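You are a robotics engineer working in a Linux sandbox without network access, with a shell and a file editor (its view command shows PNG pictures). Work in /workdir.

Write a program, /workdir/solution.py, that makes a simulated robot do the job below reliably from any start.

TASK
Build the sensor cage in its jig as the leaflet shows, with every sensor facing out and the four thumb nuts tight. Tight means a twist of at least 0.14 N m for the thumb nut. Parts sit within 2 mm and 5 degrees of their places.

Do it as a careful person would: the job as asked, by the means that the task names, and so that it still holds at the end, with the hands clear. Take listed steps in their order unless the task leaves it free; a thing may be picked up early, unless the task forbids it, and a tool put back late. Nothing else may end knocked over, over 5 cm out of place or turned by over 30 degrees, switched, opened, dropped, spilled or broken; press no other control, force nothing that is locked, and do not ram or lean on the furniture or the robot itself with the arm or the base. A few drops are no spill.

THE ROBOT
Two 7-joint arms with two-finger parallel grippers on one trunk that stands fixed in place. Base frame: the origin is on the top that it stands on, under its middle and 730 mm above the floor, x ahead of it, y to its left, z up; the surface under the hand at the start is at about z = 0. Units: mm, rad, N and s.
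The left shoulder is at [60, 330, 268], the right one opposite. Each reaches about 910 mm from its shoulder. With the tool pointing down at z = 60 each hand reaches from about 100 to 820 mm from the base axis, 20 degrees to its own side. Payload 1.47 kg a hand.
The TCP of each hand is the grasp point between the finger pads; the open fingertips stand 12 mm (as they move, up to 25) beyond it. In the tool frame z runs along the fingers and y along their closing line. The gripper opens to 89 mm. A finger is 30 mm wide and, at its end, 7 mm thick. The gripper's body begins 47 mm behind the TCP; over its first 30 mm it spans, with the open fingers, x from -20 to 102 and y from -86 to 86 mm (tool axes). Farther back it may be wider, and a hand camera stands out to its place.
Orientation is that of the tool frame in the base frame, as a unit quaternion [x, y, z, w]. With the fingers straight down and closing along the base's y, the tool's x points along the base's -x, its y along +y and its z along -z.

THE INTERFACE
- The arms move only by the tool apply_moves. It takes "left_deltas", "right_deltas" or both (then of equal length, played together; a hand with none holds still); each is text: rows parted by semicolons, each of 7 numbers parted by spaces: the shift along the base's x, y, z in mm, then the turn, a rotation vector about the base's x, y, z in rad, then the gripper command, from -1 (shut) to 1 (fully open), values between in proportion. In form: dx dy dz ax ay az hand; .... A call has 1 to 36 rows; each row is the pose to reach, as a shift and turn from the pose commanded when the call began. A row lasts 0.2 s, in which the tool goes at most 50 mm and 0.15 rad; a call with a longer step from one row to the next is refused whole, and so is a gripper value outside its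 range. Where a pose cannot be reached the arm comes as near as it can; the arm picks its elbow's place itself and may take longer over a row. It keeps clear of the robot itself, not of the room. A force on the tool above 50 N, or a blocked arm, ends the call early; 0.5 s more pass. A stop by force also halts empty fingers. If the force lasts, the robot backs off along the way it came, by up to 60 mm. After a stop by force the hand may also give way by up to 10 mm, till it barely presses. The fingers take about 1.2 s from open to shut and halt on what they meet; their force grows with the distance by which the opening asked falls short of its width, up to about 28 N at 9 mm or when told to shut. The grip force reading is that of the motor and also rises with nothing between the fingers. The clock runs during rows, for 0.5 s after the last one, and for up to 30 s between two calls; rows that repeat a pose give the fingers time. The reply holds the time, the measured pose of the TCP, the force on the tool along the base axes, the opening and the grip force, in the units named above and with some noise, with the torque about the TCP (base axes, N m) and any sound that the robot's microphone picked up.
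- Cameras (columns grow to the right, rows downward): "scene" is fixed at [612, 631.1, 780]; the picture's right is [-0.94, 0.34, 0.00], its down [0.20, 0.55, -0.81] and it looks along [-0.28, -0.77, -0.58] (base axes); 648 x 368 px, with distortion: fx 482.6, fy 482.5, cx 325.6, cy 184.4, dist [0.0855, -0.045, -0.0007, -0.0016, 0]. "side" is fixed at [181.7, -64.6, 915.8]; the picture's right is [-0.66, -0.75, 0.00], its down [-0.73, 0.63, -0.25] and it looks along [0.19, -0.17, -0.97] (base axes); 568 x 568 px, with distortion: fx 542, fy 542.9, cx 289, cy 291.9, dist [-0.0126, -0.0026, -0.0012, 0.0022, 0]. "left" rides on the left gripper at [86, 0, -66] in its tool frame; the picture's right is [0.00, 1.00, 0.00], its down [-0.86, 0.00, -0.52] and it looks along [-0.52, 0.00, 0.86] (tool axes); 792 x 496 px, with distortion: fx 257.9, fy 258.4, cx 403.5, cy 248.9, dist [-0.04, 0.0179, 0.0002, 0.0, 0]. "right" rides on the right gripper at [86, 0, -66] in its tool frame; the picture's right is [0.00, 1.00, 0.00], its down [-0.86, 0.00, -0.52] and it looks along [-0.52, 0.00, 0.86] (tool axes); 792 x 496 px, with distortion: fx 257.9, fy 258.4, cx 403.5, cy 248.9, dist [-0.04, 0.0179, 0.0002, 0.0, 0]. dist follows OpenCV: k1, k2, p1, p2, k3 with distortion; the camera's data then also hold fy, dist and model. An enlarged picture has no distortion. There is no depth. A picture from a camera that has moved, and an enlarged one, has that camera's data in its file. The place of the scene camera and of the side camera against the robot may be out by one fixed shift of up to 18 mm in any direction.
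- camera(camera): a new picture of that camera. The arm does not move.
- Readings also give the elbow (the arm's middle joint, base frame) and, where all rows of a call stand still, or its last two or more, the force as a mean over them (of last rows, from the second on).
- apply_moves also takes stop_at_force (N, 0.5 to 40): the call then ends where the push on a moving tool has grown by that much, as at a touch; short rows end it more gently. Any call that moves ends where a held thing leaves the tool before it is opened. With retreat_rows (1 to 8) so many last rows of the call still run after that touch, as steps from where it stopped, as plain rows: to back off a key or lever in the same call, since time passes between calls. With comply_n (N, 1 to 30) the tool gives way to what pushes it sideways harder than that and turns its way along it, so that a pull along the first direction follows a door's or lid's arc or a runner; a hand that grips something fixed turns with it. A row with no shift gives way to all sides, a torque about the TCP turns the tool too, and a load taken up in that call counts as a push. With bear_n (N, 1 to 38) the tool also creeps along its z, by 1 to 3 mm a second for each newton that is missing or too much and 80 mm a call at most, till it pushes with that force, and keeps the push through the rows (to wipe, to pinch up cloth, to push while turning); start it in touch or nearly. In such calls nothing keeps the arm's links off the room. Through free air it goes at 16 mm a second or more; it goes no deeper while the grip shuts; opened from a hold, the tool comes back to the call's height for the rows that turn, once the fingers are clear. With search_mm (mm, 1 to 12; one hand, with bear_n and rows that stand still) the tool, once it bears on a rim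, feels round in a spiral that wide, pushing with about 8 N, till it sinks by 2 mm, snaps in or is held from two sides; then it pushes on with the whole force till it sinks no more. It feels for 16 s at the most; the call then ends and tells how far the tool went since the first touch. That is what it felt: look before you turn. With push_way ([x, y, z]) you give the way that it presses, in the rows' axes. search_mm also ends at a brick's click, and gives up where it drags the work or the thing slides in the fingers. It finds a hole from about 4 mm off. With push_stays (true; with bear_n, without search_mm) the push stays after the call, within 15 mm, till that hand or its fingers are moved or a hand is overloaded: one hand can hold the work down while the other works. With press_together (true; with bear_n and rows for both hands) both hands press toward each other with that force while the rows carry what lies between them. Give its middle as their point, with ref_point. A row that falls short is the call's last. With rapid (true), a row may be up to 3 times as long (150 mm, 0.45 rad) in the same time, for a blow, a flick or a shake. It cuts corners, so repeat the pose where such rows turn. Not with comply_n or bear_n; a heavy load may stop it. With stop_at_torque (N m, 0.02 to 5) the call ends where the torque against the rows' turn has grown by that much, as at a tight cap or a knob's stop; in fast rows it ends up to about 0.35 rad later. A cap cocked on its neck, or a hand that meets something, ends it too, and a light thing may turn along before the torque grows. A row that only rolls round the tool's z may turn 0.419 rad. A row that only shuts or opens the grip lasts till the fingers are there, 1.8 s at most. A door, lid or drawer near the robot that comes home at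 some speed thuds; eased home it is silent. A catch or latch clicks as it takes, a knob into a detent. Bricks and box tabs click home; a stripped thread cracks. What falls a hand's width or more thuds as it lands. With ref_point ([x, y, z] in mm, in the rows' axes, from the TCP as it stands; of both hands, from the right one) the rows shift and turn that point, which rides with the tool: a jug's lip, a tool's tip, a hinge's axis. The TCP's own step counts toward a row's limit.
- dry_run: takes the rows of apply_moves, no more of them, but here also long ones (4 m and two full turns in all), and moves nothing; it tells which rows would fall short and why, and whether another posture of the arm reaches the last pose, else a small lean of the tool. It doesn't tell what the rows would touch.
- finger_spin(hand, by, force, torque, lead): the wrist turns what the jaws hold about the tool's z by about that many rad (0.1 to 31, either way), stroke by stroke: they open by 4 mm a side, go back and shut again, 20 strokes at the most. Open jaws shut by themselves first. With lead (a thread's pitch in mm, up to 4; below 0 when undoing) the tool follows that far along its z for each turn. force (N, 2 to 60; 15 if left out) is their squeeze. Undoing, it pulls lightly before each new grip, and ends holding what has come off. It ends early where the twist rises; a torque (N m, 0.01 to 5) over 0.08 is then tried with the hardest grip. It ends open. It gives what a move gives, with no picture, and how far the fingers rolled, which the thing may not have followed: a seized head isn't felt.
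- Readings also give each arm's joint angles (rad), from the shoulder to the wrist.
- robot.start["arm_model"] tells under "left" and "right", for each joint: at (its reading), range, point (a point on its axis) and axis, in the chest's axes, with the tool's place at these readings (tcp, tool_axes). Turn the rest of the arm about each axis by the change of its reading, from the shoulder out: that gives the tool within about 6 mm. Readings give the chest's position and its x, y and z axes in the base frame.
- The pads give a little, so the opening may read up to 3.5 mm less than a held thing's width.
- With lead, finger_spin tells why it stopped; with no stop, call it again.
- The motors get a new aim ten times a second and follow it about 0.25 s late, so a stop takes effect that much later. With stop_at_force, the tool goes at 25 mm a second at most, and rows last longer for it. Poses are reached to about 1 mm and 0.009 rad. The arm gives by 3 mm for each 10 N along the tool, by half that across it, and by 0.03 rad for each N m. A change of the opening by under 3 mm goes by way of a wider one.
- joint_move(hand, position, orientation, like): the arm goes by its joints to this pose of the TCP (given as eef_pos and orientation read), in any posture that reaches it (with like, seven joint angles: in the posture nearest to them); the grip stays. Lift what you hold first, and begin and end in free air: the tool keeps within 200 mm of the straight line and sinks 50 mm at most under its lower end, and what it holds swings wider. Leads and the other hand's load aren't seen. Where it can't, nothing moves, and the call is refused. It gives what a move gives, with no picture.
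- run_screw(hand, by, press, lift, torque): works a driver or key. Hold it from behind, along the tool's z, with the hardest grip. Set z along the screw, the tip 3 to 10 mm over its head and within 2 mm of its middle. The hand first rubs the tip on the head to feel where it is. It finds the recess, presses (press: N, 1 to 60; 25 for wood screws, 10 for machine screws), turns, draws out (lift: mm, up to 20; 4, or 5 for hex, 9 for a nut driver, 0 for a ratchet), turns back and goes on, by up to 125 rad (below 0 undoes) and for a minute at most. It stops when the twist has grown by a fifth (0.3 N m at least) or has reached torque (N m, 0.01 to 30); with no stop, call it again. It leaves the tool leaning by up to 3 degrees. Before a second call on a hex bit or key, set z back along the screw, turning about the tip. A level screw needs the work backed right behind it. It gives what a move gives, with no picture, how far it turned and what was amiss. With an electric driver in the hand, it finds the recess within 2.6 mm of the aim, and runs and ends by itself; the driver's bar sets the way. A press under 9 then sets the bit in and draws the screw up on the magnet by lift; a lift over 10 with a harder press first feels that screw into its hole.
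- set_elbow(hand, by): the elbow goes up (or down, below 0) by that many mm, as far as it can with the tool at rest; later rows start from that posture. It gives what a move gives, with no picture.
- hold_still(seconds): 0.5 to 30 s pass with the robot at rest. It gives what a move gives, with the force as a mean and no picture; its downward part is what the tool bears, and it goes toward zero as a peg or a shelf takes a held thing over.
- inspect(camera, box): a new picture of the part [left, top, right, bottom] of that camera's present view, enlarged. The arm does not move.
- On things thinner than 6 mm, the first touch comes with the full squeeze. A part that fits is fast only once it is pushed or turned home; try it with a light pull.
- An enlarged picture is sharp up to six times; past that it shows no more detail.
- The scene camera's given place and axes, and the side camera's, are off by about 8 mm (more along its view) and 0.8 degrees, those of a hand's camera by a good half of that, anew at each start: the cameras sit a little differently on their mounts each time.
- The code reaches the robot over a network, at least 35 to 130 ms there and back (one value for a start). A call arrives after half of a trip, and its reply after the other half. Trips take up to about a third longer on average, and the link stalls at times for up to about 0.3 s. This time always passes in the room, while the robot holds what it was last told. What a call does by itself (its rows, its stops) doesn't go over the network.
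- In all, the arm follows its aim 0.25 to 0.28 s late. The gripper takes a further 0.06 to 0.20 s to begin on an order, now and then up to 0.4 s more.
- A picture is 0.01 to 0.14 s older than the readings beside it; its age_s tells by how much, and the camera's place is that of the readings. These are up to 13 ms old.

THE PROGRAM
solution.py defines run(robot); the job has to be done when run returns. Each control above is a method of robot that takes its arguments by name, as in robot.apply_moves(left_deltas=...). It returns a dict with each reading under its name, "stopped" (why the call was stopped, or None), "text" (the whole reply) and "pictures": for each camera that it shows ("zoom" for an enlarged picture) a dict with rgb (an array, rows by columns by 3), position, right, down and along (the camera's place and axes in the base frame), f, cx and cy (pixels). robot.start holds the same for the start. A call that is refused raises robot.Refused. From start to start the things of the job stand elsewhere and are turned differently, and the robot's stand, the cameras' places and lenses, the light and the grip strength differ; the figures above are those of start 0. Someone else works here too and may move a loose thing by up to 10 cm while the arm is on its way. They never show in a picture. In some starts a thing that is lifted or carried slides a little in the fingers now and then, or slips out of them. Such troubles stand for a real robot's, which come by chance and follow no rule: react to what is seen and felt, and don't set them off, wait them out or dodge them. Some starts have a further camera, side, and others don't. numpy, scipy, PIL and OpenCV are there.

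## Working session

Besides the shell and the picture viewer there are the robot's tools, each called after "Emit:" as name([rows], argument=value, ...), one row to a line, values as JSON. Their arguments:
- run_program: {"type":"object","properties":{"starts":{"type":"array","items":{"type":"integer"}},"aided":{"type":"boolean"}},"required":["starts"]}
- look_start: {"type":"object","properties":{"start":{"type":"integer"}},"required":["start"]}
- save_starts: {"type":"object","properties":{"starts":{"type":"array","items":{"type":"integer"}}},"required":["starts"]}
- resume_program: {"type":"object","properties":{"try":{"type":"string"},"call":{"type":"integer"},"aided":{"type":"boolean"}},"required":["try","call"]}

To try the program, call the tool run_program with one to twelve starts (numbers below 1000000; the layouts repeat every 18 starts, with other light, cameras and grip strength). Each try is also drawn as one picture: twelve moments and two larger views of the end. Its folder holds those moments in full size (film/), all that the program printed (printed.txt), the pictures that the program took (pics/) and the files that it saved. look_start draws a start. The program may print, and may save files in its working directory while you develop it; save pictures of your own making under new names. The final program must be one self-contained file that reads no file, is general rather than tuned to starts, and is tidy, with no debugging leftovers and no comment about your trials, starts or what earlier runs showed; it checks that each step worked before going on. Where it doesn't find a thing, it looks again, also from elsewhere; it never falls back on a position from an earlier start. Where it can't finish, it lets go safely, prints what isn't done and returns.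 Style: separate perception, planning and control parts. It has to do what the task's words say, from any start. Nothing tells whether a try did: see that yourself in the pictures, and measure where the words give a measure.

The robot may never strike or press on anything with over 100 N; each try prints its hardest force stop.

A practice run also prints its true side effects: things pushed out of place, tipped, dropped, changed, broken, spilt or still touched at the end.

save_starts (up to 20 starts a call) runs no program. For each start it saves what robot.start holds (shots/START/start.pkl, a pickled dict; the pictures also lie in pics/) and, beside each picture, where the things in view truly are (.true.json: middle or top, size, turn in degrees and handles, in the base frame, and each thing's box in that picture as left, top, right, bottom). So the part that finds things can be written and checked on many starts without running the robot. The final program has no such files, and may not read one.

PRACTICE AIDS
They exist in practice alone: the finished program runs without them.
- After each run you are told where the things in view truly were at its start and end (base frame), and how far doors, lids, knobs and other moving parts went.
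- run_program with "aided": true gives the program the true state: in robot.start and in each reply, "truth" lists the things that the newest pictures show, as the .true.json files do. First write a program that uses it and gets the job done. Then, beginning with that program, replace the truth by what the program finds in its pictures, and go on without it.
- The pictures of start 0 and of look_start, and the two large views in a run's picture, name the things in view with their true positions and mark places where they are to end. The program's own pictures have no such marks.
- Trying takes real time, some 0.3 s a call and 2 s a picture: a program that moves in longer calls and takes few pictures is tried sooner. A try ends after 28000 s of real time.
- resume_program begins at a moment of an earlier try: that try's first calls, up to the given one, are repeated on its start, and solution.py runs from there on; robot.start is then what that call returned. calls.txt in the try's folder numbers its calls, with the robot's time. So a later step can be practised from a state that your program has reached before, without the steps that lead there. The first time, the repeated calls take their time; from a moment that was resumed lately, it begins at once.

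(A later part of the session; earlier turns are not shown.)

View /workdir/runs/022_start155/film.png

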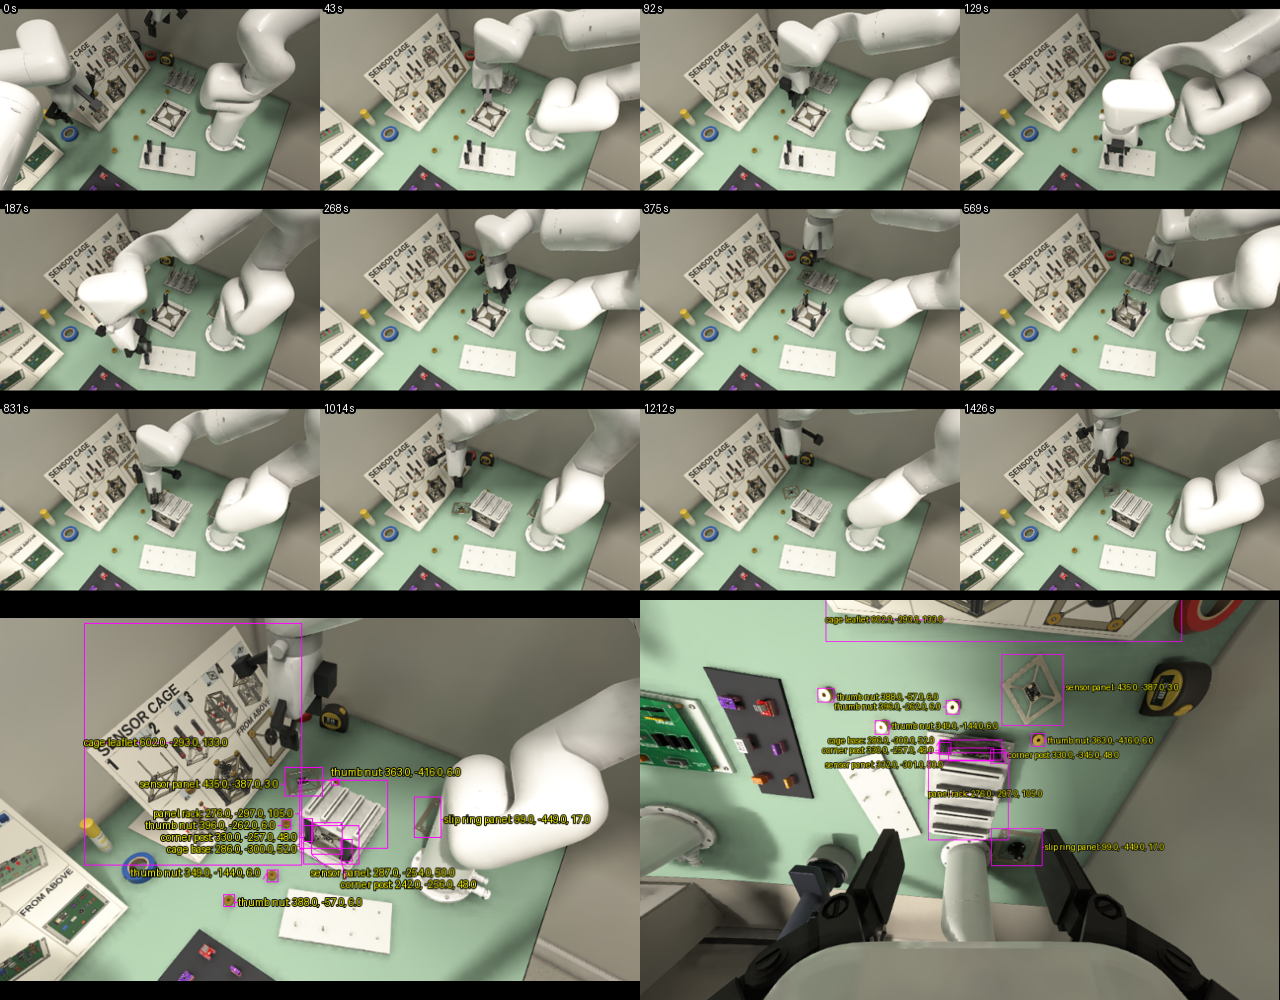

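```bash
cd /workdir/dev; W=200 ./lg 022_start155 175 190 | head -30; echo ...; grep "LOCATE\|SENSOR\|PLAN\|DELIVER\|HOLD" ../runs/022_start155/log.txt | grep -A40 "LOCATE 28" | sed -E 's/ +/ /g' | cut -c1-200 | head -24; W=200 ./lg 022_start155 262 290
```

```text
176 350s joint examine>travel [380.3 -417.4 212.3] F [0. -0.2 -1.4] T [0. -0.01 0.] w 16.1 0.1 el -293 [-0.37 -0.46 0.1 2.52 0.04 1.07 2.55] 
177 355s joint examine>travel [380.8 -416.9 212.6] F [0. 0.5 0.3] T [0.01 0.01 -0.01] w 16.1 0.0 el -292 [-0.37 -0.46 0.1 2.52 0.04 1.07 -1.14] 
178 356s joint examine>travel [355.8 -505.2 164.8] F [0.3 0.8 0.4] T [-0.04 -0.03 0.03] w 16.1 0.0 el -293 [-0.66 -0.34 0.12 2.57 0.06 0.92 -1.12] 
 LOCATE 26 sensor panel [175, 179] [355.96 -504.2 40.84] yaw 93.6 z [-0.01 -0. 1.] moved [0.23 0.81 -0.16] [0.09 -0.52 -0.44] sup 0.63
 SENSOR 0.222
 PLAN 3.75 1.43 [355.96 -504.2 83.26] yaw 93.6 up [-0. -0.] w 2.0 [0. 0. 61.5] [-0.64 -0.35 0.11 2.58 0.05 0.91 -2.2] 1s
180 360s joint pick>approach>travel [356. -504.5 165.6] F [-0.6 0.8 0.] T [0. -0.01 -0.01] w 16.1 0.0 el -293 [-0.66 -0.35 0.13 2.58 0.05 0.91 -2.21] 
181 362s apply pick>approach sf8 [356. -504. 133.9] F [0.3 0.2 1.3] T [0.03 -0.03 0.02] w 16.1 0.1 el -305 
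 FIT [182] moved [-0.02 0.06 -0.02] [0.01 -0.14 -0.23] sup 0.99
 FIT 27 [175, 179, 182] moved [0. 0.05 0.57] [0.13 -0.14 -0.18] sup 0.69
183 364s apply pick>approach [355.9 -505.4 124.2] F [-0.1 0.3 -0.6] T [0.01 0.01 0.03] w 16.1 0.0 el -306 
184 367s apply pick>approach sf6 [354.7 -503.6 83.7] F [1. 0. -0.2] T [0.01 -0.02 -0.01] w 16.1 0.1 el -331 
185 368s apply pick [354.8 -503.6 83.7] F [0.04 -0.11 -0.14] T [-0.02 -0.05 -0.02] w 1.7 23.9 el -331 
186 370s apply pick sf15 [355.7 -503.7 103.1] F [0.5 -0.3 -1.2] T [0.03 0.01 0.01] w 1.7 24.4 el -319 
187 372s apply pick>rise [356.7 -504.5 206.2] F [0.2 0. 0.4] T [-0.03 -0.01 -0.01] w 0.0 0.9 el -283 heard: thud
 TROUBLE pick>rise it slipped out of the fingers
188 373s apply hunt>hunt [357.5 -504.7 226.5] F [1. 0.3 0.2] T [-0.01 0.01 0.02] w 0.0 22.6 el -278 stopped in row 3 (right hand): the held thing left the tool
189 374s apply hunt>hunt [357.2 -504.4 225.9] F [-0.21 -0.08 -0.19] T [-0.02 0. 0.01] w 3.8 0.0 el -278 
190 375s joint hunt>hunt>look_round>ring>travel [328.5 -422.7 240.7] F [0.5 -0.2 0.1] T [0.02 0. 0.] w 3.8 0.1 el -266 [-0.42 -0.67 0.07 2.59 0.05 1.22 -2.54] 
...
 LOCATE 28 sensor panel [203, 206] [ 318.72 -506.5 41.29] yaw 93.3 z [-0.03 -0. 1. ] moved [ 0.11 0.09 -0.54] [ 1.34 0.85 -0.12] sup 0.76
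 SENSOR 0.215
 PLAN 3.4 1.1 [ 318.72 -506.5 83.7 ] yaw 93.3 up [-0. -0.] w 2.0 [ 0. 0. 61.5] [-0.62 -0.46 0.02 2.67 0.01 0.93 -2.24] 1s
 HOLD 30 moved [0.25 0.15 0.17] [-0.15 0.06 0.1 ] sup 0.77 far 0.4 
 DELIVER 2.3 seat 0 [ 285.91 -256.26 15.5 ] z [0. 0. 1.] tool [ 285.79 -256.26 92.9 ] yaw -0.2 up [ 0.09 -0. ] [ 0.31 -0.85 0. 2.78 0. 1.22 0.31] off [0. 0. 0.] [-0. -0. -0.]
 HOLD 31 moved [0.17 0.09 0.13] [-0.04 -0.03 0.1 ] sup 0.83 far 0.3 
 LOCATE 32 sensor panel [228, 230] [ 287.06 -256.45 50.28] yaw -0.3 z [-0. 0. 1.] moved [ 1.15 -0.19 -0.22] [-0.13 -0.01 -0.12] sup 0.68
 SENSOR 0.221
 LOCATE 33 sensor panel [232, 235] [ 422.63 -499.98 12.11] yaw 93.0 z [ 0.94 0.05 -0.33] moved [-0.5 0.18 0.65] [ 0.64 -2.67 -0.03] sup 0.66
 SENSOR 0.524
 PLAN 20.87 13.8 [ 406.54 -500.65 35.75] yaw 3.3 up [-29.93 -1.21] w 78.6 [ 0. 0. 56.] [-1.06 -0.58 0.48 2.82 1.08 0.66 -1.47] 142s
 HOLD 35 moved [ 0.64 -0.08 -0.11] [ 0.12 0.15 -0.14] sup 0.61 far 0.8 
 DELIVER 7.07 seat 2 [ 285.64 -344.26 15.5 ] z [0. 0. 1.] tool [ 285.6 -357.85 116.1 ] yaw -90.2 up [ -0.11 -36.35] [-0.66 -0.52 -0.01 2.71 0.52 1.44 0.71] off [ 0. 0. 45.] [ 0. -0. -0.]
 HOLD 36 moved [-0.63 -0.07 1.29] [-0.02 -3.97 0.03] sup 0.69 far 3.8 USED
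 LOCATE 37 sensor panel [258, 260] [ 285.88 -344.65 50.09] yaw 179.6 z [-0. 0. 1.] moved [ 0.24 -0.39 -0.41] [-0.18 -0.01 -0.26] sup 0.69
 SENSOR 0.1
 LOCATE 38 sensor panel [262, 265] [ 281.32 -508.38 38.93] yaw 93.5 z [-0.07 -0.02 1. ] moved [-2.01 0.03 2.35] [ 1.22 -1.31 0.34] sup 0.57
 SENSOR 0.237
 PLAN 6.95 1.57 [ 278.33 -509.03 81.24] yaw 93.4 up [-4.08 -0.25] w 2.0 [ 0. 0. 61.5] [-0.86 -0.66 0.13 2.81 0.16 0.95 -2.48] 1s
 HOLD 40 moved [-0.03 0.23 -0.42] [0. 0.14 0.2 ] sup 0.58 far 0.6 
 DELIVER 5.39 seat 1 [ 241.78 -300.13 15.5 ] z [0. 0. 1.] tool [ 241.78 -298.85 93.22] yaw 89.8 up [0. 1.] [ 0. -1.14 0.15 2.88 0.12 1.4 -1.52] off [ 0. -0. -0.] [-0. -0. -0.]
 HOLD 41 moved [ 0.11 0.24 -0.3 ] [-0.01 0.16 0.23] sup 0.56 far 0.6 
 HOLD 42 moved [-0.19 0.14 -0.16] [-0.05 -0.26 0.09] sup 1.00 far 0.5 
 LOCATE 43 sensor panel [289, 292] [ 267.79 -503.26 37.18] yaw 92.0 z [-0.27 -0.04 0.96] moved [-13.53 5.13 -1.75] [ 1.38 -11.74 -1.77] sup 0.16
263 558s joint examine>travel [336.6 -427.4 212.] F [-0.2 0.2 0.] T [-0.02 0.05 0.03] w 86.8 0.0 el -265 [-0.48 -0.63 0.11 2.64 0.1 1.11 2.32] 
264 563s joint examine>travel [279.2 -508.6 166.3] F [0. -0.1 0.2] T [-0.05 0.01 0.03] w 86.8 0.0 el -225 [-0.88 -0.63 0.17 2.78 0.17 0.96 -1.36] 
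 LOCATE 38 sensor panel [262, 265] [281.32 -508.38 38.93] yaw 93.5 z [-0.07 -0.02 1.] moved [-2.01 0.03 2.35] [1.22 -1.31 0.34] sup 0.57
 SENSOR 0.237
 PLAN 6.95 1.57 [278.33 -509.03 81.24] yaw 93.4 up [-4.08 -0.25] w 2.0 [0. 0. 61.5] [-0.86 -0.66 0.13 2.81 0.16 0.95 -2.48] 1s
266 567s joint pick>approach>travel [274.7 -509.2 166.8] F [-0.1 0.5 0.1] T [0.01 -0.02 0.05] w 86.8 0.2 el -229 [-0.8 -0.66 0.07 2.81 0.12 0.95 -2.44] 
267 569s apply pick>approach sf8 [273.1 -508.5 132.1] F [-0.2 0. -0.9] T [0. 0.01 0.] w 15.9 0.1 el -243 
 FIT [268] moved [0.13 -0.04 -0.02] [-0.09 1.47 -0.12] sup 0.83
 FIT 39 [262, 265, 268] moved [0.15 0.03 0.28] [-0.03 -0.47 -0.08] sup 0.55
269 571s apply pick>approach [272.6 -508.6 122.4] F [-0.7 -0.7 -0.1] T [-0.02 0.03 0.02] w 15.9 0.0 el -245 
270 574s apply pick>approach sf6 [278. -508. 81.8] F [0. 0.3 0.5] T [0.02 0. -0.03] w 15.9 0.0 el -281 
271 575s apply pick [277.9 -508. 81.8] F [0.01 -0.09 0.07] T [-0.01 0.07 -0.04] w 1.8 23.9 el -281 
272 577s apply pick sf15 [277.7 -509. 102.3] F [-0.3 0.4 -2.7] T [-0.02 0.13 0.] w 2.0 24.4 el -260 
273 579s apply pick>rise [276.8 -510.3 207.8] F [-0.3 0.1 -3.5] T [0.01 0.11 0.] w 2.0 23.8 el -218 
 HOLD 40 moved [-0.03 0.23 -0.42] [0. 0.14 0.2] sup 0.58 far 0.6 
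 DELIVER 5.39 seat 1 [241.78 -300.13 15.5] z [0. 0. 1.] tool [241.78 -298.85 93.22] yaw 89.8 up [0. 1.] [0. -1.14 0.15 2.88 0.12 1.4 -1.52] off [0. -0. -0.] [-0. -0. -0.]
275 581s joint deliver>travel [241.1 -298.6 207.7] F [0.4 -0.1 -3.8] T [0.01 0.12 0.02] w 2.0 24.1 el -318 [-0.01 -1.14 0.16 2.88 0.13 1.4 -1.53] 
 HOLD 41 moved [0.11 0.24 -0.3] [-0.01 0.16 0.23] sup 0.56 far 0.6 
277 582s apply deliver>insert>enter [241.4 -298.8 207.8] F [0.06 0.09 -3.19] T [0.03 0.16 0.02] w 2.0 24.0 el -318 
278 584s apply deliver>insert>enter sf8 [242.3 -298.7 178.4] F [-0.3 1. 0.3] T [-0.02 0.01 -0.03] w 1.7 24.1 el -323 stopped in row 3 F
 TROUBLE deliver>insert>enter the hand did not get through
279 585s apply travel>rise [241.6 -300. 207.8] F [0.1 0.1 0.4] T [-0.01 0.03 -0.01] w 1.7 24.0 el -322 
280 587s joint travel [277.8 -509.1 208.8] F [0.6 0.5 -0.3] T [0.01 0. -0.03] w 1.7 23.3 el -219 [-0.8 -0.71 0.07 2.71 0.11 1.09 -2.43] 
 HOLD 42 moved [-0.19 0.14 -0.16] [-0.05 -0.26 0.09] sup 1.00 far 0.5 
282 593s apply set_down sf4 [276.7 -508.3 95.9] F [0.2 -0.5 -0.9] T [-0.02 0. 0.02] w 1.7 23.8 el -264 
283 596s apply set_down sf4 [278.4 -507.4 81.3] F [1. 0.2 -0.6] T [-0.02 -0.01 0.01] w 1.7 24.1 el -279 
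284 597s apply release [278.4 -507.5 81.4] F [-0.1 -0.15 -0.11] T [-0.01 -0.01 0.01] w 15.9 0.1 el -277 
285 598s apply release [274.5 -509.1 129.5] F [0.1 0.9 -0.3] T [0. -0.02 -0.03] w 15.9 0.0 el -243 
=== STEP sensor panel fitted [3, 0, 2]
286 600s apply examine>travel>rise [274. -507.9 167.4] F [0.2 0.4 0.4] T [0.03 -0.03 -0.02] w 15.9 0.1 el -227 
287 606s joint examine>travel [334.4 -431.4 211.4] F [0.4 0.7 0.8] T [0. -0.03 -0.01] w 15.9 0.0 el -271 [-0.45 -0.64 0.06 2.66 0.08 1.09 2.33] 
288 607s joint examine>travel [274.7 -509.3 166.8] F [0. 0.1 0.5] T [0.02 0. -0.01] w 15.9 0.1 el -227 [-0.81 -0.66 0.08 2.81 0.13 0.95 2.33] 
290 608s joint examine>travel [334. -430.7 210.7] F [-0.4 -0.4 0.5] T [0. 0. -0.02] w 15.9 0.2 el -270 [-0.45 -0.64 0.06 2.66 0.08 1.09 2.32] 
```

```bash
cd /workdir/dev; W=190 ./lg 022_start155 429 440 | head -20; echo; W=190 ./lg 022_start155 456 466 | head -14;  echo; W=190 ./lg 022_start155 240 256 | head -24
```

```text
 LOCATE 59 sensor panel [427, 429] [419.53 -376.23 2.1] yaw -134.4 z [-0.71 0.7 -0.] moved [-0.24 0.03 1.1] [-0.56 0.56 0.59] sup 0.51
 SENSOR 0.401
 PLAN 53.82 6.5 [419.53 -376.23 19.03] yaw 45.6 up [-0. 0.] w 70.0 [0. 0. 35.] [-0.2 -0.28 0.07 2.52 0.03 0.9 -0.94] 81s
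430 1084s joint pick>approach>travel [419.7 -376.5 165.4] F [0.9 -0.3 -0.1] T [0.01 -0.01 -0.01] w 80.0 0.0 el -322 [-0.17 -0.28 0.04 2.52 0.01 0.9 -0.94] 
431 1088s apply pick>approach sf8 [418.4 -377.7 69.1] F [0.5 0.2 0.5] T [-0.01 -0.01 0.07] w 80.0 0.0 el -333 
 FIT [432] moved [-0.59 -0.93 -1.44] [0.6 -0.79 -0.17] sup 0.75
 FIT 60 [427, 429, 432] moved [-0.31 -0.14 -0.22] [0.93 -1.05 -0.24] sup 0.53
433 1090s apply pick>approach [417.4 -377.6 58.9] F [-1.1 0.2 0.2] T [0.02 0.01 -0.01] w 80.0 0.1 el -337 
434 1093s apply pick>approach sf6 [418.7 -376.7 20.] F [0.1 0.4 0.] T [-0.02 0.01 -0.01] w 80.0 0.0 el -342 
435 1094s apply pick>approach sf3 [419.2 -376.7 16.1] F [-0.1 -0.2 0.5] T [-0.01 0. 0.05] w 80.0 0.0 el -342 stopped in row 5 F
436 1096s apply pick [425.1 -377.1 28.1] F [-2.55 0.85 7.73] T [0.07 0.24 0.01] w 27.0 4.0 el -342 stopped in row 1 (right hand): the force on the tool passed its limit at 50 N (the readings
 TROUBLE pick the fingers did not shut on it
437 1098s apply pick>release [425.6 -377.2 28.2] F [-0.03 0.11 0.43] T [-0.01 -0.01 -0.01] w 80.0 0.0 el -342 
438 1100s apply pick>release [417.9 -375.4 70.4] F [0.5 -0.1 0.6] T [0.01 -0.01 0.06] w 80.0 0.2 el -330 
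439 1102s apply hunt>hunt [417.3 -375.2 235.] F [0. -0.2 0.2] T [-0.02 -0.01 0.02] w 80.0 0.1 el -319 
440 1104s apply hunt>hunt [417.3 -375.2 234.9] F [0.09 0.19 0.08] T [0.03 -0.01 0.02] w 3.5 0.1 el -318 

 LOCATE 61 sensor panel [454, 456] [427.11 -377.72 0.77] yaw 44.3 z [0.7 -0.72 0.01] moved [-0.07 0.07 0.59] [-0.77 0.18 -0.12] sup 0.73
 SENSOR 0.476
 PLAN 55.09 6.75 [412.61 -362.53 15.62] yaw -45.7 up [0.66 0.64] w 78.6 [0. 0. 56.] [-0.25 -0.3 0.17 2.53 0.05 0.92 0.67] 126s
457 1186s joint pick>approach>travel [412.8 -362. 165.8] F [-0.3 -1. 0.7] T [0.01 -0.02 0.] w 3.5 0.2 el -312 [-0.23 -0.3 0.14 2.54 0.04 0.92 0.68] 
458 1191s apply pick>approach sf8 [414. -361.8 66.3] F [-0.4 0.2 0.5] T [0.02 0.03 -0.02] w 86.7 0.0 el -329 
 FIT [459] moved [-0.25 -0.2 0.57] [-0.1 -1.01 0.17] sup 0.76
 FIT 62 [454, 456, 459] moved [-0.27 -0.18 0.46] [0.06 -1.15 0.06] sup 0.64
460 1193s apply pick>approach [412.3 -362.6 55.5] F [-0.1 -0.4 1.4] T [0.03 0.01 0.01] w 86.7 0.0 el -332 
461 1195s apply pick>approach sf6 [411.1 -362.9 15.4] F [-0.5 0.4 -0.6] T [-0.04 -0.02 -0.02] w 86.7 0.0 el -342 
462 1197s apply pick>approach sf3 [412. -362.8 13.6] F [-0.7 0.6 0.4] T [0. 0.01 0.02] w 86.7 0.3 el -340 stopped in row 5 F
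463 1201s apply pick [416.1 -364.8 27.1] F [-3.53 -1.42 21.51] T [-0.04 0.12 -0.15] w 24.4 27.4 el -341 
 TROUBLE pick the fingers did not shut on it
464 1204s apply pick>release [415.7 -364.7 27.4] F [0.07 0.13 0.12] T [0.01 -0.03 0.03] w 87.3 0.0 el -340 
465 1205s apply pick>release [413.3 -362.4 64.2] F [0.4 0.5 -0.8] T [-0.03 0. -0.02] w 87.3 0.0 el -330 

240 520s apply pick>approach sf6 [406.8 -500.3 35.5] F [-0.3 0.2 -0.1] T [0.03 -0.03 -0.01] w 86.9 0.1 el -373 
241 521s apply pick>approach sf3 [407.4 -500.1 31.5] F [-0.4 0.1 0.] T [0. -0.01 0.02] w 86.9 0.1 el -376 stopped in row 6 F
242 523s apply pick [407.4 -500.3 31.8] F [0.24 -0.35 0.21] T [0. 0.01 0.05] w 78.7 26.9 el -377 
243 525s apply pick sf15 [406. -500.3 52.9] F [0.2 0.4 -0.2] T [0.05 0.01 -0.03] w 78.7 27.7 el -352 
244 526s apply pick>rise [406.5 -500.8 170.3] F [0.2 -0.4 -0.2] T [-0.02 0.01 0.02] w 78.7 27.6 el -244 
 HOLD 35 moved [0.64 -0.08 -0.11] [0.12 0.15 -0.14] sup 0.61 far 0.8 
 DELIVER 7.07 seat 2 [285.64 -344.26 15.5] z [0. 0. 1.] tool [285.6 -357.85 116.1] yaw -90.2 up [-0.11 -36.35] [-0.66 -0.52 -0.01 2.71 0.52 1.44 0.71] off [0. 0. 45.] [0. -0. -0.]
246 528s joint deliver>travel [428.9 -361.1 217.3] F [-0.6 0.4 -0.1] T [0. 0.03 0.] w 78.7 26.8 el -271 [-0.49 -0.53 0.24 2.64 0.62 0.85 -1.42] 
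247 531s joint deliver>travel [285.4 -357.7 186.5] F [0. 0.3 0.4] T [0.01 -0.01 0.] w 78.7 27.3 el -271 [-0.65 -0.52 -0.02 2.71 0.52 1.44 0.71] 
 HOLD 36 moved [-0.63 -0.07 1.29] [-0.02 -3.97 0.03] sup 0.69 far 3.8 USED
249 533s apply deliver>insert>enter [285.6 -357.2 186.9] F [0. -0.4 -0.2] T [-0.01 -0.01 -0.01] w 78.7 27.4 el -261 
250 535s apply deliver>insert>enter sf8 [285.5 -356.8 151.] F [0.1 1.1 0.1] T [0.01 -0.01 -0.02] w 78.7 26.8 el -271 
251 536s apply deliver>insert>enter [286.1 -357.5 148.1] F [1. 0.1 -1.1] T [0. -0.01 0.02] w 78.7 27.5 el -273 
252 540s apply deliver>insert>enter sf5 [285.7 -357.5 137.2] F [0.7 -0.4 -0.7] T [0.02 -0.01 0.] w 78.7 27.2 el -279 
253 542s apply deliver>insert>push_home sf12 [285.4 -357.9 117.] F [0.2 1. 0.] T [0.04 0.02 0.01] w 78.7 27.1 el -289 
254 543s apply release [285.9 -358.7 117.] F [0.17 0.37 -0.01] T [0.03 0. 0.01] w 86.8 0.1 el -289 
255 544s apply release [286.1 -387.9 157.1] F [0.3 -1.4 -0.9] T [-0.04 0.03 0.] w 86.8 0.1 el -283 
=== STEP sensor panel fitted [3, 0]
256 546s apply examine>travel>rise [285.9 -388.1 169.1] F [0.1 -0.5 -0.3] T [-0.01 0. -0.02] w 86.8 0.1 el -277 
```

```bash
cd /workdir/dev; W=200 ./tr 022_start175 3 1 | head -70
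```

```text
=== STEP thumb nut fitted [0]
 LOCATE 59 thumb nut [458, 460] [279.22 -394.07 94.04] yaw -90.0 z [0. 0.02 1.] moved [-0.19 -0.47 -0.46] [-1.31 0.03 0.] sup 0.88
=== STEP thumb nut fitted [0, 3]
 TROUBLE examine it is not where it was expected
 HUNTED thumb nut [31.37 -237.64 10.] [(([30., -239., 4.]), ([0., 0., 1.])), (([363., -187., 4.]), ([-0.1, 0. , 1.]))] 115s
=== STEP thumb nut fitted [0, 3]
 LOCATE 60 thumb nut [478, 480] [30.54 -237.59 6.47] yaw 1.3 z [-0.03 0.03 1.] moved [0.92 1.07 2.61] [1.2 -2.77 1.34] sup 0.92
 PLAN 8.82 5.44 [30.12 -236.63 32.38] yaw 113.8 up [-12.09 27.4] w 19.3 [0. 0. 7.5] [2.15 -0.74 -0.18 2.74 -0.09 1.68 0.08] 2s
 TROUBLE pick it is stuck
 HUNTED thumb nut [29.62 -238.66 3.86] [(([28., -239., 3.]), ([0. , 0.1, 1.])), (([363., -188., 2.]), ([-0.1, 0.1, 1.]))] 82s
=== STEP thumb nut fitted [0, 3]
 LOCATE 62 thumb nut [509, 511] [29.25 -237.63 6.97] yaw -2.3 z [0. -0.02 1.] moved [1.41 1.77 4.12] [5.32 -1.63 -2.33] sup 0.78
 PLAN 10.39 6.86 [29.69 -236.68 32.88] yaw 65.2 up [12.55 27.19] w 19.3 [0. 0. 7.5] [0.99 -0.86 0.37 2.77 0.29 1.76 -0.01] 3s
 TROUBLE pick it is stuck
 HUNTED thumb nut [27.84 -239.4 2.85] [(([28., -239., 4.]), ([0., 0., 1.])), (([363., -188., 3.]), ([-0.1, 0.1, 1.]))] 90s
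=== STEP thumb nut fitted [0, 3]
 LOCATE 64 thumb nut [541, 543] [28.81 -238.06 6.33] yaw 20.4 z [0.01 -0. 1.] moved [0.37 0.87 2.22] [1.41 -1.57 6.5] sup 0.93
 PLAN 10.62 7.28 [27.85 -237.62 32.24] yaw 155.4 up [-27.22 12.48] w 19.3 [0. 0. 7.5] [2.35 -0.82 0.05 2.79 -0.14 1.69 -0.31] 5s
 TROUBLE pick>approach the fingers met something
 HUNTED thumb nut [28.43 -238.93 4.11] [(([28., -239., 4.]), ([-0., -0., 1.])), (([364., -188., 2.]), ([-0.1, 0.1, 1.]))] 226s
=== STEP thumb nut fitted [0, 3]
 LOCATE 66 thumb nut [571, 573] [29.06 -237.97 6.02] yaw 21.4 z [0.01 -0.01 1.] moved [0.85 0.81 1.84] [-2.05 0.67 0.03] sup 0.94
 PLAN 13.82 8.88 [34.15 -233.08 31.05] yaw -136.1 up [29.62 28.5] w 19.3 [0. 0. 7.5] [1.76 -0.68 -0.64 2.72 0.04 1.7 -2.54] 7s
 TROUBLE pick>approach the fingers met something
 HUNTED thumb nut [28.21 -238.78 4.18] [(([28., -239., 5.]), ([0. , 0.1, 1.])), (([363., -188., 3.]), ([-0.1, 0. , 1.]))] 103s
=== STEP thumb nut fitted [0, 3]
 LOCATE 68 thumb nut [601, 603] [29.53 -238.22 2.7] yaw 15.8 z [-0.07 0.01 1.] moved [1.22 0.64 -1.98] [3.8 -6.68 -14.35] sup 0.78
 PLAN 13.86 9.25 [22.41 -237.32 27.73] yaw -6.7 up [-40.8 4.95] w 19.3 [0. 0. 7.5] [2.15 -0.63 0.53 2.72 -0.08 1.7 2.61] 4s
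 TROUBLE pick>approach the fingers met something
 HUNTED thumb nut [28.31 -238.86 4.68] [(([28., -239., 4.]), ([0. , 0.1, 1.])), (([363., -187., 3.]), ([-0.1, 0. , 1.]))] 83s
=== STEP thumb nut fitted [0, 3]
 LOCATE 70 thumb nut [631, 635] [28.79 -238.06 6.66] yaw 2.9 z [-0.06 0.03 1.] moved [1.02 1. 2.92] [2.79 -4.79 -6.96] sup 0.70
 PLAN 17.25 12.49 [29.59 -230.83 31.98] yaw -113.5 up [11.31 39.6] w 19.3 [0. 0. 7.5] [2.28 -0.59 -0.76 2.61 -0.06 1.73 -2.56] 10s
 TROUBLE pick>approach>travel the arm was stopped (right hand): the arm was blocked; the commanded pose is now the measured one
-- joint_move REFUSED hunt>hunt>look_round>ring>travel it found no way there; nothing moved [358. -363.44 280.] [-0.13 -0.62 0.01 2.44 0.01 1.32 -2.87]
 TROUBLE hunt>hunt>look_round>ring>travel the arm found no way there
 TROUBLE hunt>hunt>look_round>ring>travel the arm was stopped (right hand): the arm was blocked (hand on the robot's body); the commanded pose is now the measured one
 TROUBLE hunt>hunt>look_round>ring>travel the arm was stopped (right hand): the arm was blocked (arm near the robot's body); the commanded pose is now the measured one
 TROUBLE hunt>hunt>look_round>ring>travel the arm was stopped (right hand): the arm was blocked (hand on the robot's body); the commanded pose is now the measured one
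 TROUBLE hunt>hunt>look_round>ring>travel the arm was stopped (right hand): the arm was blocked (hand on the robot's body); the commanded pose is now the measured one
 TROUBLE hunt>hunt>look_round>ring>travel the arm was stopped (right hand): the arm was blocked (arm near the robot's body); the commanded pose is now the measured one
 TROUBLE hunt>hunt>look_round the hand could not look round
=== STEP thumb nut fitted [0, 3]
 LOCATE 71 thumb nut [647, 649] [28.62 -238.5 7.09] yaw -0.2 z [0. 0.04 1.] moved [-0.17 -0.43 0.43] [-0.43 3.26 -3.16] sup 0.73
 PLAN 17.33 13.97 [27.88 -237.75 33.] yaw 134.8 up [-21.1 21.25] w 19.3 [0. 0. 7.5] [2.11 -0.75 0.06 2.76 -0.06 1.68 -0.2] 5s
 TROUBLE pick>approach the fingers met something
 HUNTED thumb nut [28.79 -238.06 6.66] [(([28., -240., 3.]), ([0.1, 0.1, 1.])), (([363., -187., 3.]), ([-0.1, 0. , 1.]))] 72s
 TROUBLE a thumb nut could not be fitted
```

```bash
cd /workdir/dev; W=230 ./lg 022_start175 478 494 | head -24; echo;  W=230 ./lg 022_start175 544 552 | head -14; echo; grep "PLAN" ../runs/019_start139/log.txt | tail -4 | sed -E 's/ +/ /g'; n=$(grep -A8 "PLAN.*\[ *[23][0-9]\.[0-9]* *-23" ../runs/019_start139/log.txt | grep -m1 "^[0-9]" | awk '{print $1}'); W=230 ./lg 019_start139 $n $((n+10))
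```

```text
479 1337s joint examine>travel [12.9 -216.9 200.1] F [0.2 -0.5 0.] T [-0.01 0. -0.03] w 4.4 0.0 el -461 [2.17 -0.75 -0.04 2.74 -0.09 1.7 0.5] 
 LOCATE 60 thumb nut [478, 480] [30.54 -237.59 6.47] yaw 1.3 z [-0.03 0.03 1.] moved [0.92 1.07 2.61] [1.2 -2.77 1.34] sup 0.92
 PLAN 8.82 5.44 [30.12 -236.63 32.38] yaw 113.8 up [-12.09 27.4] w 19.3 [0. 0. 7.5] [2.15 -0.74 -0.18 2.74 -0.09 1.68 0.08] 2s
481 1346s joint pick>approach>travel [19.7 -212.9 195.1] F [-0.1 -0.6 0.6] T [0.03 -0.02 0.08] w 4.4 0.1 el -458 [2.15 -0.74 -0.18 2.74 -0.09 1.68 0.07] 
482 1351s apply pick>approach sf8 [20.5 -213.2 76.8] F [-0.1 0.3 0.] T [0.04 -0.03 0.] w 28.9 0.1 el -393 
 FIT [483] moved [-0.62 0.57 0.64] [-0.23 0.01 -0.] sup 0.92
 FIT 61 [478, 480, 483] moved [-0.28 0.19 0.33] [-0.71 -0.27 -0.] sup 0.90
484 1352s apply pick>approach [22.1 -217.1 67.3] F [-0.1 0.7 0.1] T [0. -0.01 0.01] w 28.9 0.1 el -388 
485 1355s apply pick>approach sf6 [29.7 -235.9 32.3] F [0. 0.3 0.3] T [0.01 -0.02 0.01] w 28.9 0.0 el -371 
486 1357s apply pick [29.7 -235.8 32.3] F [-0.21 0.07 0.1] T [0.01 0. 0.01] w 19.3 27.9 el -371 
487 1358s apply pick sf15 [29.8 -235.8 38.5] F [0.2 0.3 0.4] T [0.01 -0.01 0.] w 19.3 27.5 el -380 
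488 1359s apply pick sf15 [29.8 -236. 38.4] F [0.3 0.2 0.6] T [0. 0. 0.01] w 19.3 28.1 el -380 
489 1360s apply pick sf15 [29.8 -235.9 38.4] F [-0.4 -0.2 -1.4] T [0.02 0.01 0.02] w 19.3 27.6 el -380 
 TROUBLE pick it is stuck
490 1361s apply pick>release [29.8 -235.9 38.4] F [0.03 0.28 0.16] T [0.02 -0.01 -0.02] w 29.0 0.0 el -380 
491 1362s apply pick>release [20. -212. 81.6] F [-1.3 -0.6 -0.1] T [0.01 0.03 -0.03] w 29.0 0.1 el -397 
492 1364s apply hunt>hunt [18.9 -212.4 239.4] F [0.2 0. -0.1] T [-0.01 0.01 0.03] w 29.0 0.1 el -465 
493 1366s apply hunt>hunt [18.9 -212.4 239.3] F [-0.1 -0.09 0.1] T [-0.03 0. 0.] w 4.7 0.1 el -461 
494 1369s joint hunt>hunt>look_round>ring>travel [358.3 -364.3 280.6] F [0.1 0. 0.2] T [0.05 0. 0.] w 4.7 0.1 el -314 [-0.13 -0.62 0.02 2.44 0.01 1.32 0.07] 

544 1526s joint pick>approach>travel [4. -227.2 194.9] F [0.3 0.8 0.2] T [-0.02 0.01 0.01] w 4.0 0.1 el -469 [2.29 -0.82 0.1 2.79 -0.11 1.68 -0.35] 
545 1531s apply pick>approach sf8 [6. -227.4 75.] F [0.2 0.1 -0.6] T [0.02 0.03 -0.01] w 28.8 0.0 el -416 
 FIT [546] moved [-0.49 0.14 0.31] [0.38 -0.16 -0.] sup 0.94
 FIT 65 [541, 543, 546] moved [0.03 -0.01 0.] [0.28 -0. -0.] sup 0.92
547 1533s apply pick>approach [10.5 -229.5 65.6] F [0.7 0.6 -0.4] T [-0.02 0. 0.01] w 28.8 0.0 el -412 
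548 1534s apply pick>approach sf6 [12.6 -230.9 59.9] F [-0.8 0. 0.9] T [-0.01 0.02 0.03] w 28.8 0.1 el -410 
549 1535s apply pick>approach sf6 [12.5 -230.8 60.] F [0.3 -0.6 -0.5] T [0.01 -0.04 -0.02] w 28.8 0.1 el -410 
550 1536s apply pick>approach sf6 [12.5 -230.8 60.] F [-0.7 -0.6 0.4] T [0.02 0.01 0.01] w 28.8 0.0 el -410 
551 1536s apply pick>approach [4.8 -226.6 75.3] F [-0.7 -0.4 -0.1] T [0. -0.01 -0.05] w 28.8 0.0 el -416 
 TROUBLE pick>approach the fingers met something
552 1538s apply hunt>hunt [5.2 -228.4 240.1] F [-0.6 0.2 0.4] T [0. 0. -0.02] w 28.8 0.1 el -475 

 PLAN 19.08 10.15 [ 363.31 -282.59 23.29] yaw 87.4 up [ -2.3 -49.65] w 19.3 [0. 0. 7.5] [-0.56 -0.13 -0.06 2.52 0.82 1.52 -2.53] 179s
 PLAN 14.14 7.42 [ 360.65 -253.48 30.29] yaw -88.3 up [-1.5 49.68] w 19.3 [0. 0. 7.5] [ 1.22 0.15 -0.37 2.2 -0.6 1.67 2.59] 196s
 PLAN 8.35 5.13 [ 29.99 -237.42 32.61] yaw 116.0 up [-13.13 26.91] w 19.3 [0. 0. 7.5] [ 2.13 -0.73 -0.14 2.74 -0.08 1.68 0.04] 1s
 PLAN 10.55 7.48 [ 31.92 -237.63 32.41] yaw 68.5 up [14.14 26.52] w 19.3 [0. 0. 7.5] [ 0.95 -0.87 0.37 2.78 0.3 1.77 -0.09] 1s
527 1719s joint pick>approach>travel [18.7 -214.4 193.8] F [-0.6 0.1 -0.3] T [-0.01 0. -0.01] w 28.7 0.0 el -458 [2.15 -0.73 -0.16 2.74 -0.09 1.68 0.05] 
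528 1724s apply pick>approach sf8 [19.1 -212.4 75.7] F [0.3 0.3 -0.7] T [0.01 -0.02 -0.03] w 28.7 0.0 el -390 
 FIT [529] moved [0.81 1.24 -0.13] [-0.95 0.12 0.] sup 0.94
 FIT 78 [524, 526, 529] moved [0.17 -0.02 -0.19] [-1.31 -0.34 0.] sup 0.78
530 1726s apply pick>approach [21.7 -218.1 67.6] F [0.3 0. 0.] T [0.01 0. -0.02] w 28.7 0.1 el -386 
531 1727s apply pick>approach sf6 [25.9 -229.4 48.2] F [-0.4 0. -0.7] T [0. -0.04 0.] w 28.7 0.1 el -383 
532 1729s apply pick>approach [13.7 -205.4 91.5] F [-0.5 -0.2 0.9] T [-0.01 -0.02 -0.01] w 28.7 0.1 el -394 
 TROUBLE pick>approach the fingers met something
533 1731s apply hunt>hunt [13.8 -204.7 256.] F [0.4 -0.6 0.4] T [0.03 0.01 -0.02] w 28.7 0.0 el -456 
534 1732s apply hunt>hunt [13.8 -204.7 255.9] F [0.22 -0.06 -0.03] T [0.02 0.02 0.01] w 3.9 0.0 el -456 
535 1736s joint hunt>hunt>look_round>ring>travel [358.7 -365.2 280.5] F [0.5 0.8 -0.1] T [-0.04 0.03 0.04] w 3.9 0.1 el -313 [-0.13 -0.61 0.01 2.44 0.01 1.32 0.06] 
536 1739s joint hunt>hunt>look_round>ring>travel [358.4 -365.4 280.] F [-0.3 0.1 0.8] T [0.01 0.03 0.] w 3.9 0.0 el -305 [-0.17 -0.62 0.04 2.44 0.02 1.32 2.3] 
537 1741s joint hunt>hunt>look_round>ring>travel [173.5 -107.3 239.5] F [0.3 1.4 -0.5] T [0.03 0.01 0.] w 3.9 0.0 el -453 [0.78 -0.84 0.26 2.66 0.19 1.31 2.29] 
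```

```bash
cd /workdir/dev; W=200 ./tr 022_start157 3 1 | head -80
```

```text
 HOLD 18 moved [-1.94 0.31 1.31] [-0.12 1.09 0.1] sup 0.93 far 3.1 USED
 DELIVER 3.26 seat 2 [192.3 -392.63 10.5] z [0. 0. 1.] tool [196.04 -392.43 85.71] yaw -0.3 up [18.04 -0.25] [-0.56 -0.94 0.22 2.78 0.04 1.58 -0.45] off [0. 0. -0.01] [0. 0. -0.]
 HOLD 19 moved [-0.63 0.03 0.63] [-0.04 1.09 0.03] sup 0.93 far 1.6 USED
 TROUBLE deliver>insert it does not go in
 HOLD 21 moved [-0.81 0.07 0.69] [-0.16 1.11 0.1] sup 0.94 far 1.8 USED
=== STEP corner post fitted [0, 3, 1]
 LOCATE 22 corner post [162, 164] [277.79 -196.43 41.49] yaw 17.0 z [-0.02 0.17 0.99] moved [-6.97 0.46 -4.14] [-9.88 -1.25 -1.87] sup 0.10
 TROUBLE examine it is not where it was expected
 HUNTED corner post [284.76 -196.89 45.63] [(([328., -169., 6.]), ([-0.2, 1. , 0.]))] 204s
--
456 1321s finge tighten  [280.8 -306.2 115.9] F [0.13 -0.15 -0.14] T [-0.01 0.02 0.02] w 30.8 0.0 el -223 fingers rolled: 1.606 | strokes: 3
458 1340s finge tighten  [281.2 -305.6 115.7] F [-0.02 0.09 0.08] T [-0.03 0. -0.01] w 30.8 0.1 el -222 fingers rolled: 1.606 | strokes: 3
460 1360s finge tighten  [280.1 -306.4 115.8] F [0.12 -0.2 -0.15] T [0.02 -0.01 0.] w 30.3 0.1 el -224 fingers rolled: 1.606 | strokes: 3
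 TROUBLE tighten it does not come tight
 HUNTED thumb nut [280.91 -305.24 94.5] [(([281., -305., 92.]), ([0., -0., 1.])), (([367., -351., 4.]), ([0., 0., 1.])), (([364., -187., 5.]), ([0. , -0.1, 1.])), (([31., -235., 4.]), ([-0., 0., 1.]))
--
519 1647s finge tighten  [280.6 -305.4 115.] F [0.12 0.07 0.04] T [-0.04 0. 0.01] w 30.0 0.1 el -253 fingers rolled: 1.606 | strokes: 2
521 1660s finge tighten  [280.5 -306. 115.2] F [-0.01 0.35 0.09] T [-0.06 0.01 0.03] w 30.0 0.0 el -254 fingers rolled: 1.606 | strokes: 2
523 1672s finge tighten  [280.7 -305.8 115.1] F [0.16 0.24 -0.16] T [-0.04 0.01 -0.01] w 30.0 0.1 el -253 fingers rolled: 1.606 | strokes: 2
 TROUBLE tighten it does not come tight
 HUNTED thumb nut [280.52 -305.44 92.49] [(([281., -305., 92.]), ([-0. , -0.1, 1.])), (([367., -350., 4.]), ([0., -0., 1.])), (([364., -186., 5.]), ([0. , -0.2, 1.])), (([30., -235., 3.]), ([0., 0., 1
--
=== STEP thumb nut fitted [0]
 LOCATE 64 thumb nut [579, 581] [366.84 -349.81 5.5] yaw 15.0 z [0. -0.01 1.] moved [-0.15 0.51 1.53] [-0.3 -0.87 -0.01] sup 0.95
 PLAN 2.07 0.44 [366.84 -349.81 27.] yaw -52.5 up [-0. -0.] w 19.3 [0. 0. 7.5] [0.02 -0.53 -0.08 2.64 -0.05 1.03 0.89] 8s
 TROUBLE pick>approach it is no longer there
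 HUNTED thumb nut [366.99 -350.32 3.97] [(([413., -327., 4.]), ([0., 0., 1.])), (([363., -186., 5.]), ([0.1, -0.2, 1.])), (([31., -234., 5.]), ([0.1, -0. , 1.]))] 79s
--
707 2526s finge tighten  [280.7 -394.1 115.2] F [-0.45 0.05 0.08] T [0.01 0.02 -0.01] w 29.7 0.0 el -232 fingers rolled: 1.606 | strokes: 2
709 2538s finge tighten  [280.3 -392.9 115.9] F [0.15 -0.22 -0.05] T [0. -0.01 0.01] w 30.7 0.0 el -229 fingers rolled: 1.606 | strokes: 2
711 2550s finge tighten  [280. -393.3 115.5] F [0.1 -0.19 -0.22] T [0.01 0.05 0.] w 30.7 0.0 el -230 fingers rolled: 1.606 | strokes: 2
 TROUBLE tighten it does not come tight
 HUNTED thumb nut [280.3 -393.24 94.5] [(([280., -393., 93.]), ([0., -0., 1.])), (([365., -186., 4.]), ([-0., -0., 1.])), (([33., -235., 6.]), ([0. , 0.1, 1.]))] 85s
--
770 2835s finge tighten  [280.3 -394.8 115.6] F [-0.04 -0.01 0.1] T [-0.04 0. -0.02] w 31.0 0.1 el -261 fingers rolled: 1.606 | strokes: 2
772 2848s finge tighten  [279.5 -394.1 115.9] F [0.14 -0.08 0.16] T [0. -0.02 -0.02] w 30.8 0.1 el -257 fingers rolled: 1.606 | strokes: 2
774 2861s finge tighten  [280.4 -394.1 116.] F [-0.16 0.18 -0.31] T [-0.02 -0.04 0.] w 30.8 0.1 el -259 fingers rolled: 1.606 | strokes: 2
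 TROUBLE tighten it does not come tight
 HUNTED thumb nut [280.23 -393.37 92.78] [(([281., -393., 93.]), ([0., -0., 1.])), (([365., -187., 4.]), ([-0., 0., 1.])), (([34., -236., 7.]), ([0.1, 0. , 1.]))] 81s
--
833 3154s finge tighten  [280.1 -393.2 115.2] F [0.19 -0.3 -0.13] T [0. -0.02 0.01] w 30.5 0.1 el -206 fingers rolled: 1.606 | strokes: 3
835 3174s finge tighten  [281.1 -393.7 116.4] F [0.08 0.16 0.03] T [-0.01 -0.01 0.] w 30.6 0.0 el -204 fingers rolled: 1.606 | strokes: 3
837 3194s finge tighten  [280.7 -393. 114.7] F [-0.05 -0.43 0.11] T [0. -0.02 -0.01] w 30.4 0.2 el -206 fingers rolled: 1.606 | strokes: 3
 TROUBLE tighten it does not come tight
 HUNTED thumb nut [280.83 -393.11 92.91] [(([280., -393., 93.]), ([0., -0., 1.])), (([365., -187., 4.]), ([-0.1, 0. , 1.])), (([33., -235., 5.]), ([0., 0., 1.]))] 77s
--
980 4246s finge tighten  [192.4 -394.1 115.8] F [-0.69 -0.37 -0.09] T [0. 0.02 0.02] w 31.2 0.1 el -427 fingers rolled: 1.606 | strokes: 2
982 4269s finge tighten  [192. -393.5 116.1] F [0.25 0.03 -0.06] T [0.01 0. 0.] w 31.1 0.1 el -429 fingers rolled: 1.606 | strokes: 2
984 4292s finge tighten  [192. -393.2 116.2] F [-0.16 -0.02 0.09] T [0.01 0. 0.] w 31.3 0.0 el -428 fingers rolled: 1.606 | strokes: 2
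 TROUBLE tighten it does not come tight
 HUNTED thumb nut [192.3 -392.63 94.5] [(([192., -392., 93.]), ([0. , -0.1, 1.])), (([32., -234., 5.]), ([0.1, -0. , 1.]))] 78s
--
=== STEP thumb nut fitted [0, 3, 2]
 LOCATE 87 thumb nut [1038, 1040] [31.99 -237.07 6.06] yaw 2.7 z [0.02 0.02 1.] moved [0.01 -2.65 1.43] [-1.57 -3.01 -1.91] sup 0.86
 PLAN 8.71 5.39 [31.54 -236.12 31.97] yaw 115.2 up [-12.76 27.1] w 19.3 [0. 0. 7.5] [2.18 -0.74 -0.2 2.74 -0.1 1.68 0.08] 2s
 TROUBLE pick it is stuck
 HUNTED thumb nut [31.98 -234.42 4.62] [(([31., -236., 3.]), ([0., -0., 1.]))] 68s
=== STEP thumb nut fitted [0, 3, 2]
 LOCATE 89 thumb nut [1069, 1071] [33.1 -236.18 6.68] yaw 0.0 z [-0. 0.03 1.] moved [2.46 -0.34 3.23] [-1.77 0.01 6.01] sup 0.92
 PLAN 9.77 6.31 [33.5 -235.21 32.59] yaw 67.5 up [11.46 27.67] w 19.3 [0. 0. 7.5] [0.96 -0.85 0.41 2.76 0.29 1.76 -0.06] 2s
 TROUBLE pick it is stuck
 HUNTED thumb nut [30.64 -235.84 3.44] [(([32., -237., 3.]), ([-0.1, 0. , 1.]))] 62s
=== STEP thumb nut fitted [0, 3, 2]
 LOCATE 91 thumb nut [1100, 1102] [33.21 -236.69 5.96] yaw 0.0 z [0.02 -0.02 1.] moved [1.51 0.43 2.62] [2.37 4.23 0.02] sup 0.89
 PLAN 11.19 7.91 [32.24 -236.29 31.87] yaw 157.5 up [-27.67 11.46] w 19.3 [0. 0. 7.5] [2.38 -0.84 0.04 2.8 -0.16 1.69 -0.33] 2s
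 TROUBLE pick>approach the fingers met something
 HUNTED thumb nut [31.7 -237.12 3.34] [(([31., -237., 3.]), ([-0., -0., 1.]))] 58s
=== STEP thumb nut fitted [0, 3, 2]
 LOCATE 93 thumb nut [1130, 1132] [33.24 -236.74 6.22] yaw 0.0 z [-0.01 -0.01 1.] moved [1.77 0.16 3.2] [-0.14 0.53 0.04] sup 0.88
 PLAN 13.84 8.92 [38.23 -231.74 31.26] yaw -135.0 up [29.05 29.08] w 19.3 [0. 0. 7.5] [1.96 -0.77 -0.82 2.7 -0.05 1.7 -2.42] 3s
 TROUBLE pick it is stuck
 HUNTED thumb nut [31.47 -236.9 3.02] [(([31., -238., 4.]), ([0., 0., 1.]))] 51s
=== STEP thumb nut fitted [0, 3, 2]
 LOCATE 95 thumb nut [1163, 1165] [32.28 -237.51 6.16] yaw 0.0 z [0.02 -0.01 1.] moved [1.47 0.23 2.36] [0.86 0.39 -0.01] sup 0.86
 PLAN 14.15 9.22 [25.22 -237.51 31.19] yaw -0.0 up [-41.1 0.] w 19.3 [0. 0. 7.5] [2.29 -0.67 0.48 2.75 -0.11 1.7 2.59] 3s
 TROUBLE pick>approach the fingers met something
 HUNTED thumb nut [30.81 -237.74 3.79] [(([31., -238., 5.]), ([-0., 0., 1.]))] 51s
=== STEP thumb nut fitted [0, 3, 2]
 LOCATE 97 thumb nut [1193, 1196] [33.29 -238.05 6.88] yaw 1.4 z [0.02 0. 1.] moved [2.1 -0.31 2.21] [0.99 1.42 1.41] sup 0.95
 PLAN 16.62 13.27 [33.26 -237. 32.8] yaw 91.4 up [-0.75 29.94] w 19.3 [0. 0. 7.5] [1.94 -0.75 -0.22 2.75 -0.03 1.68 0.23] 3s
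```

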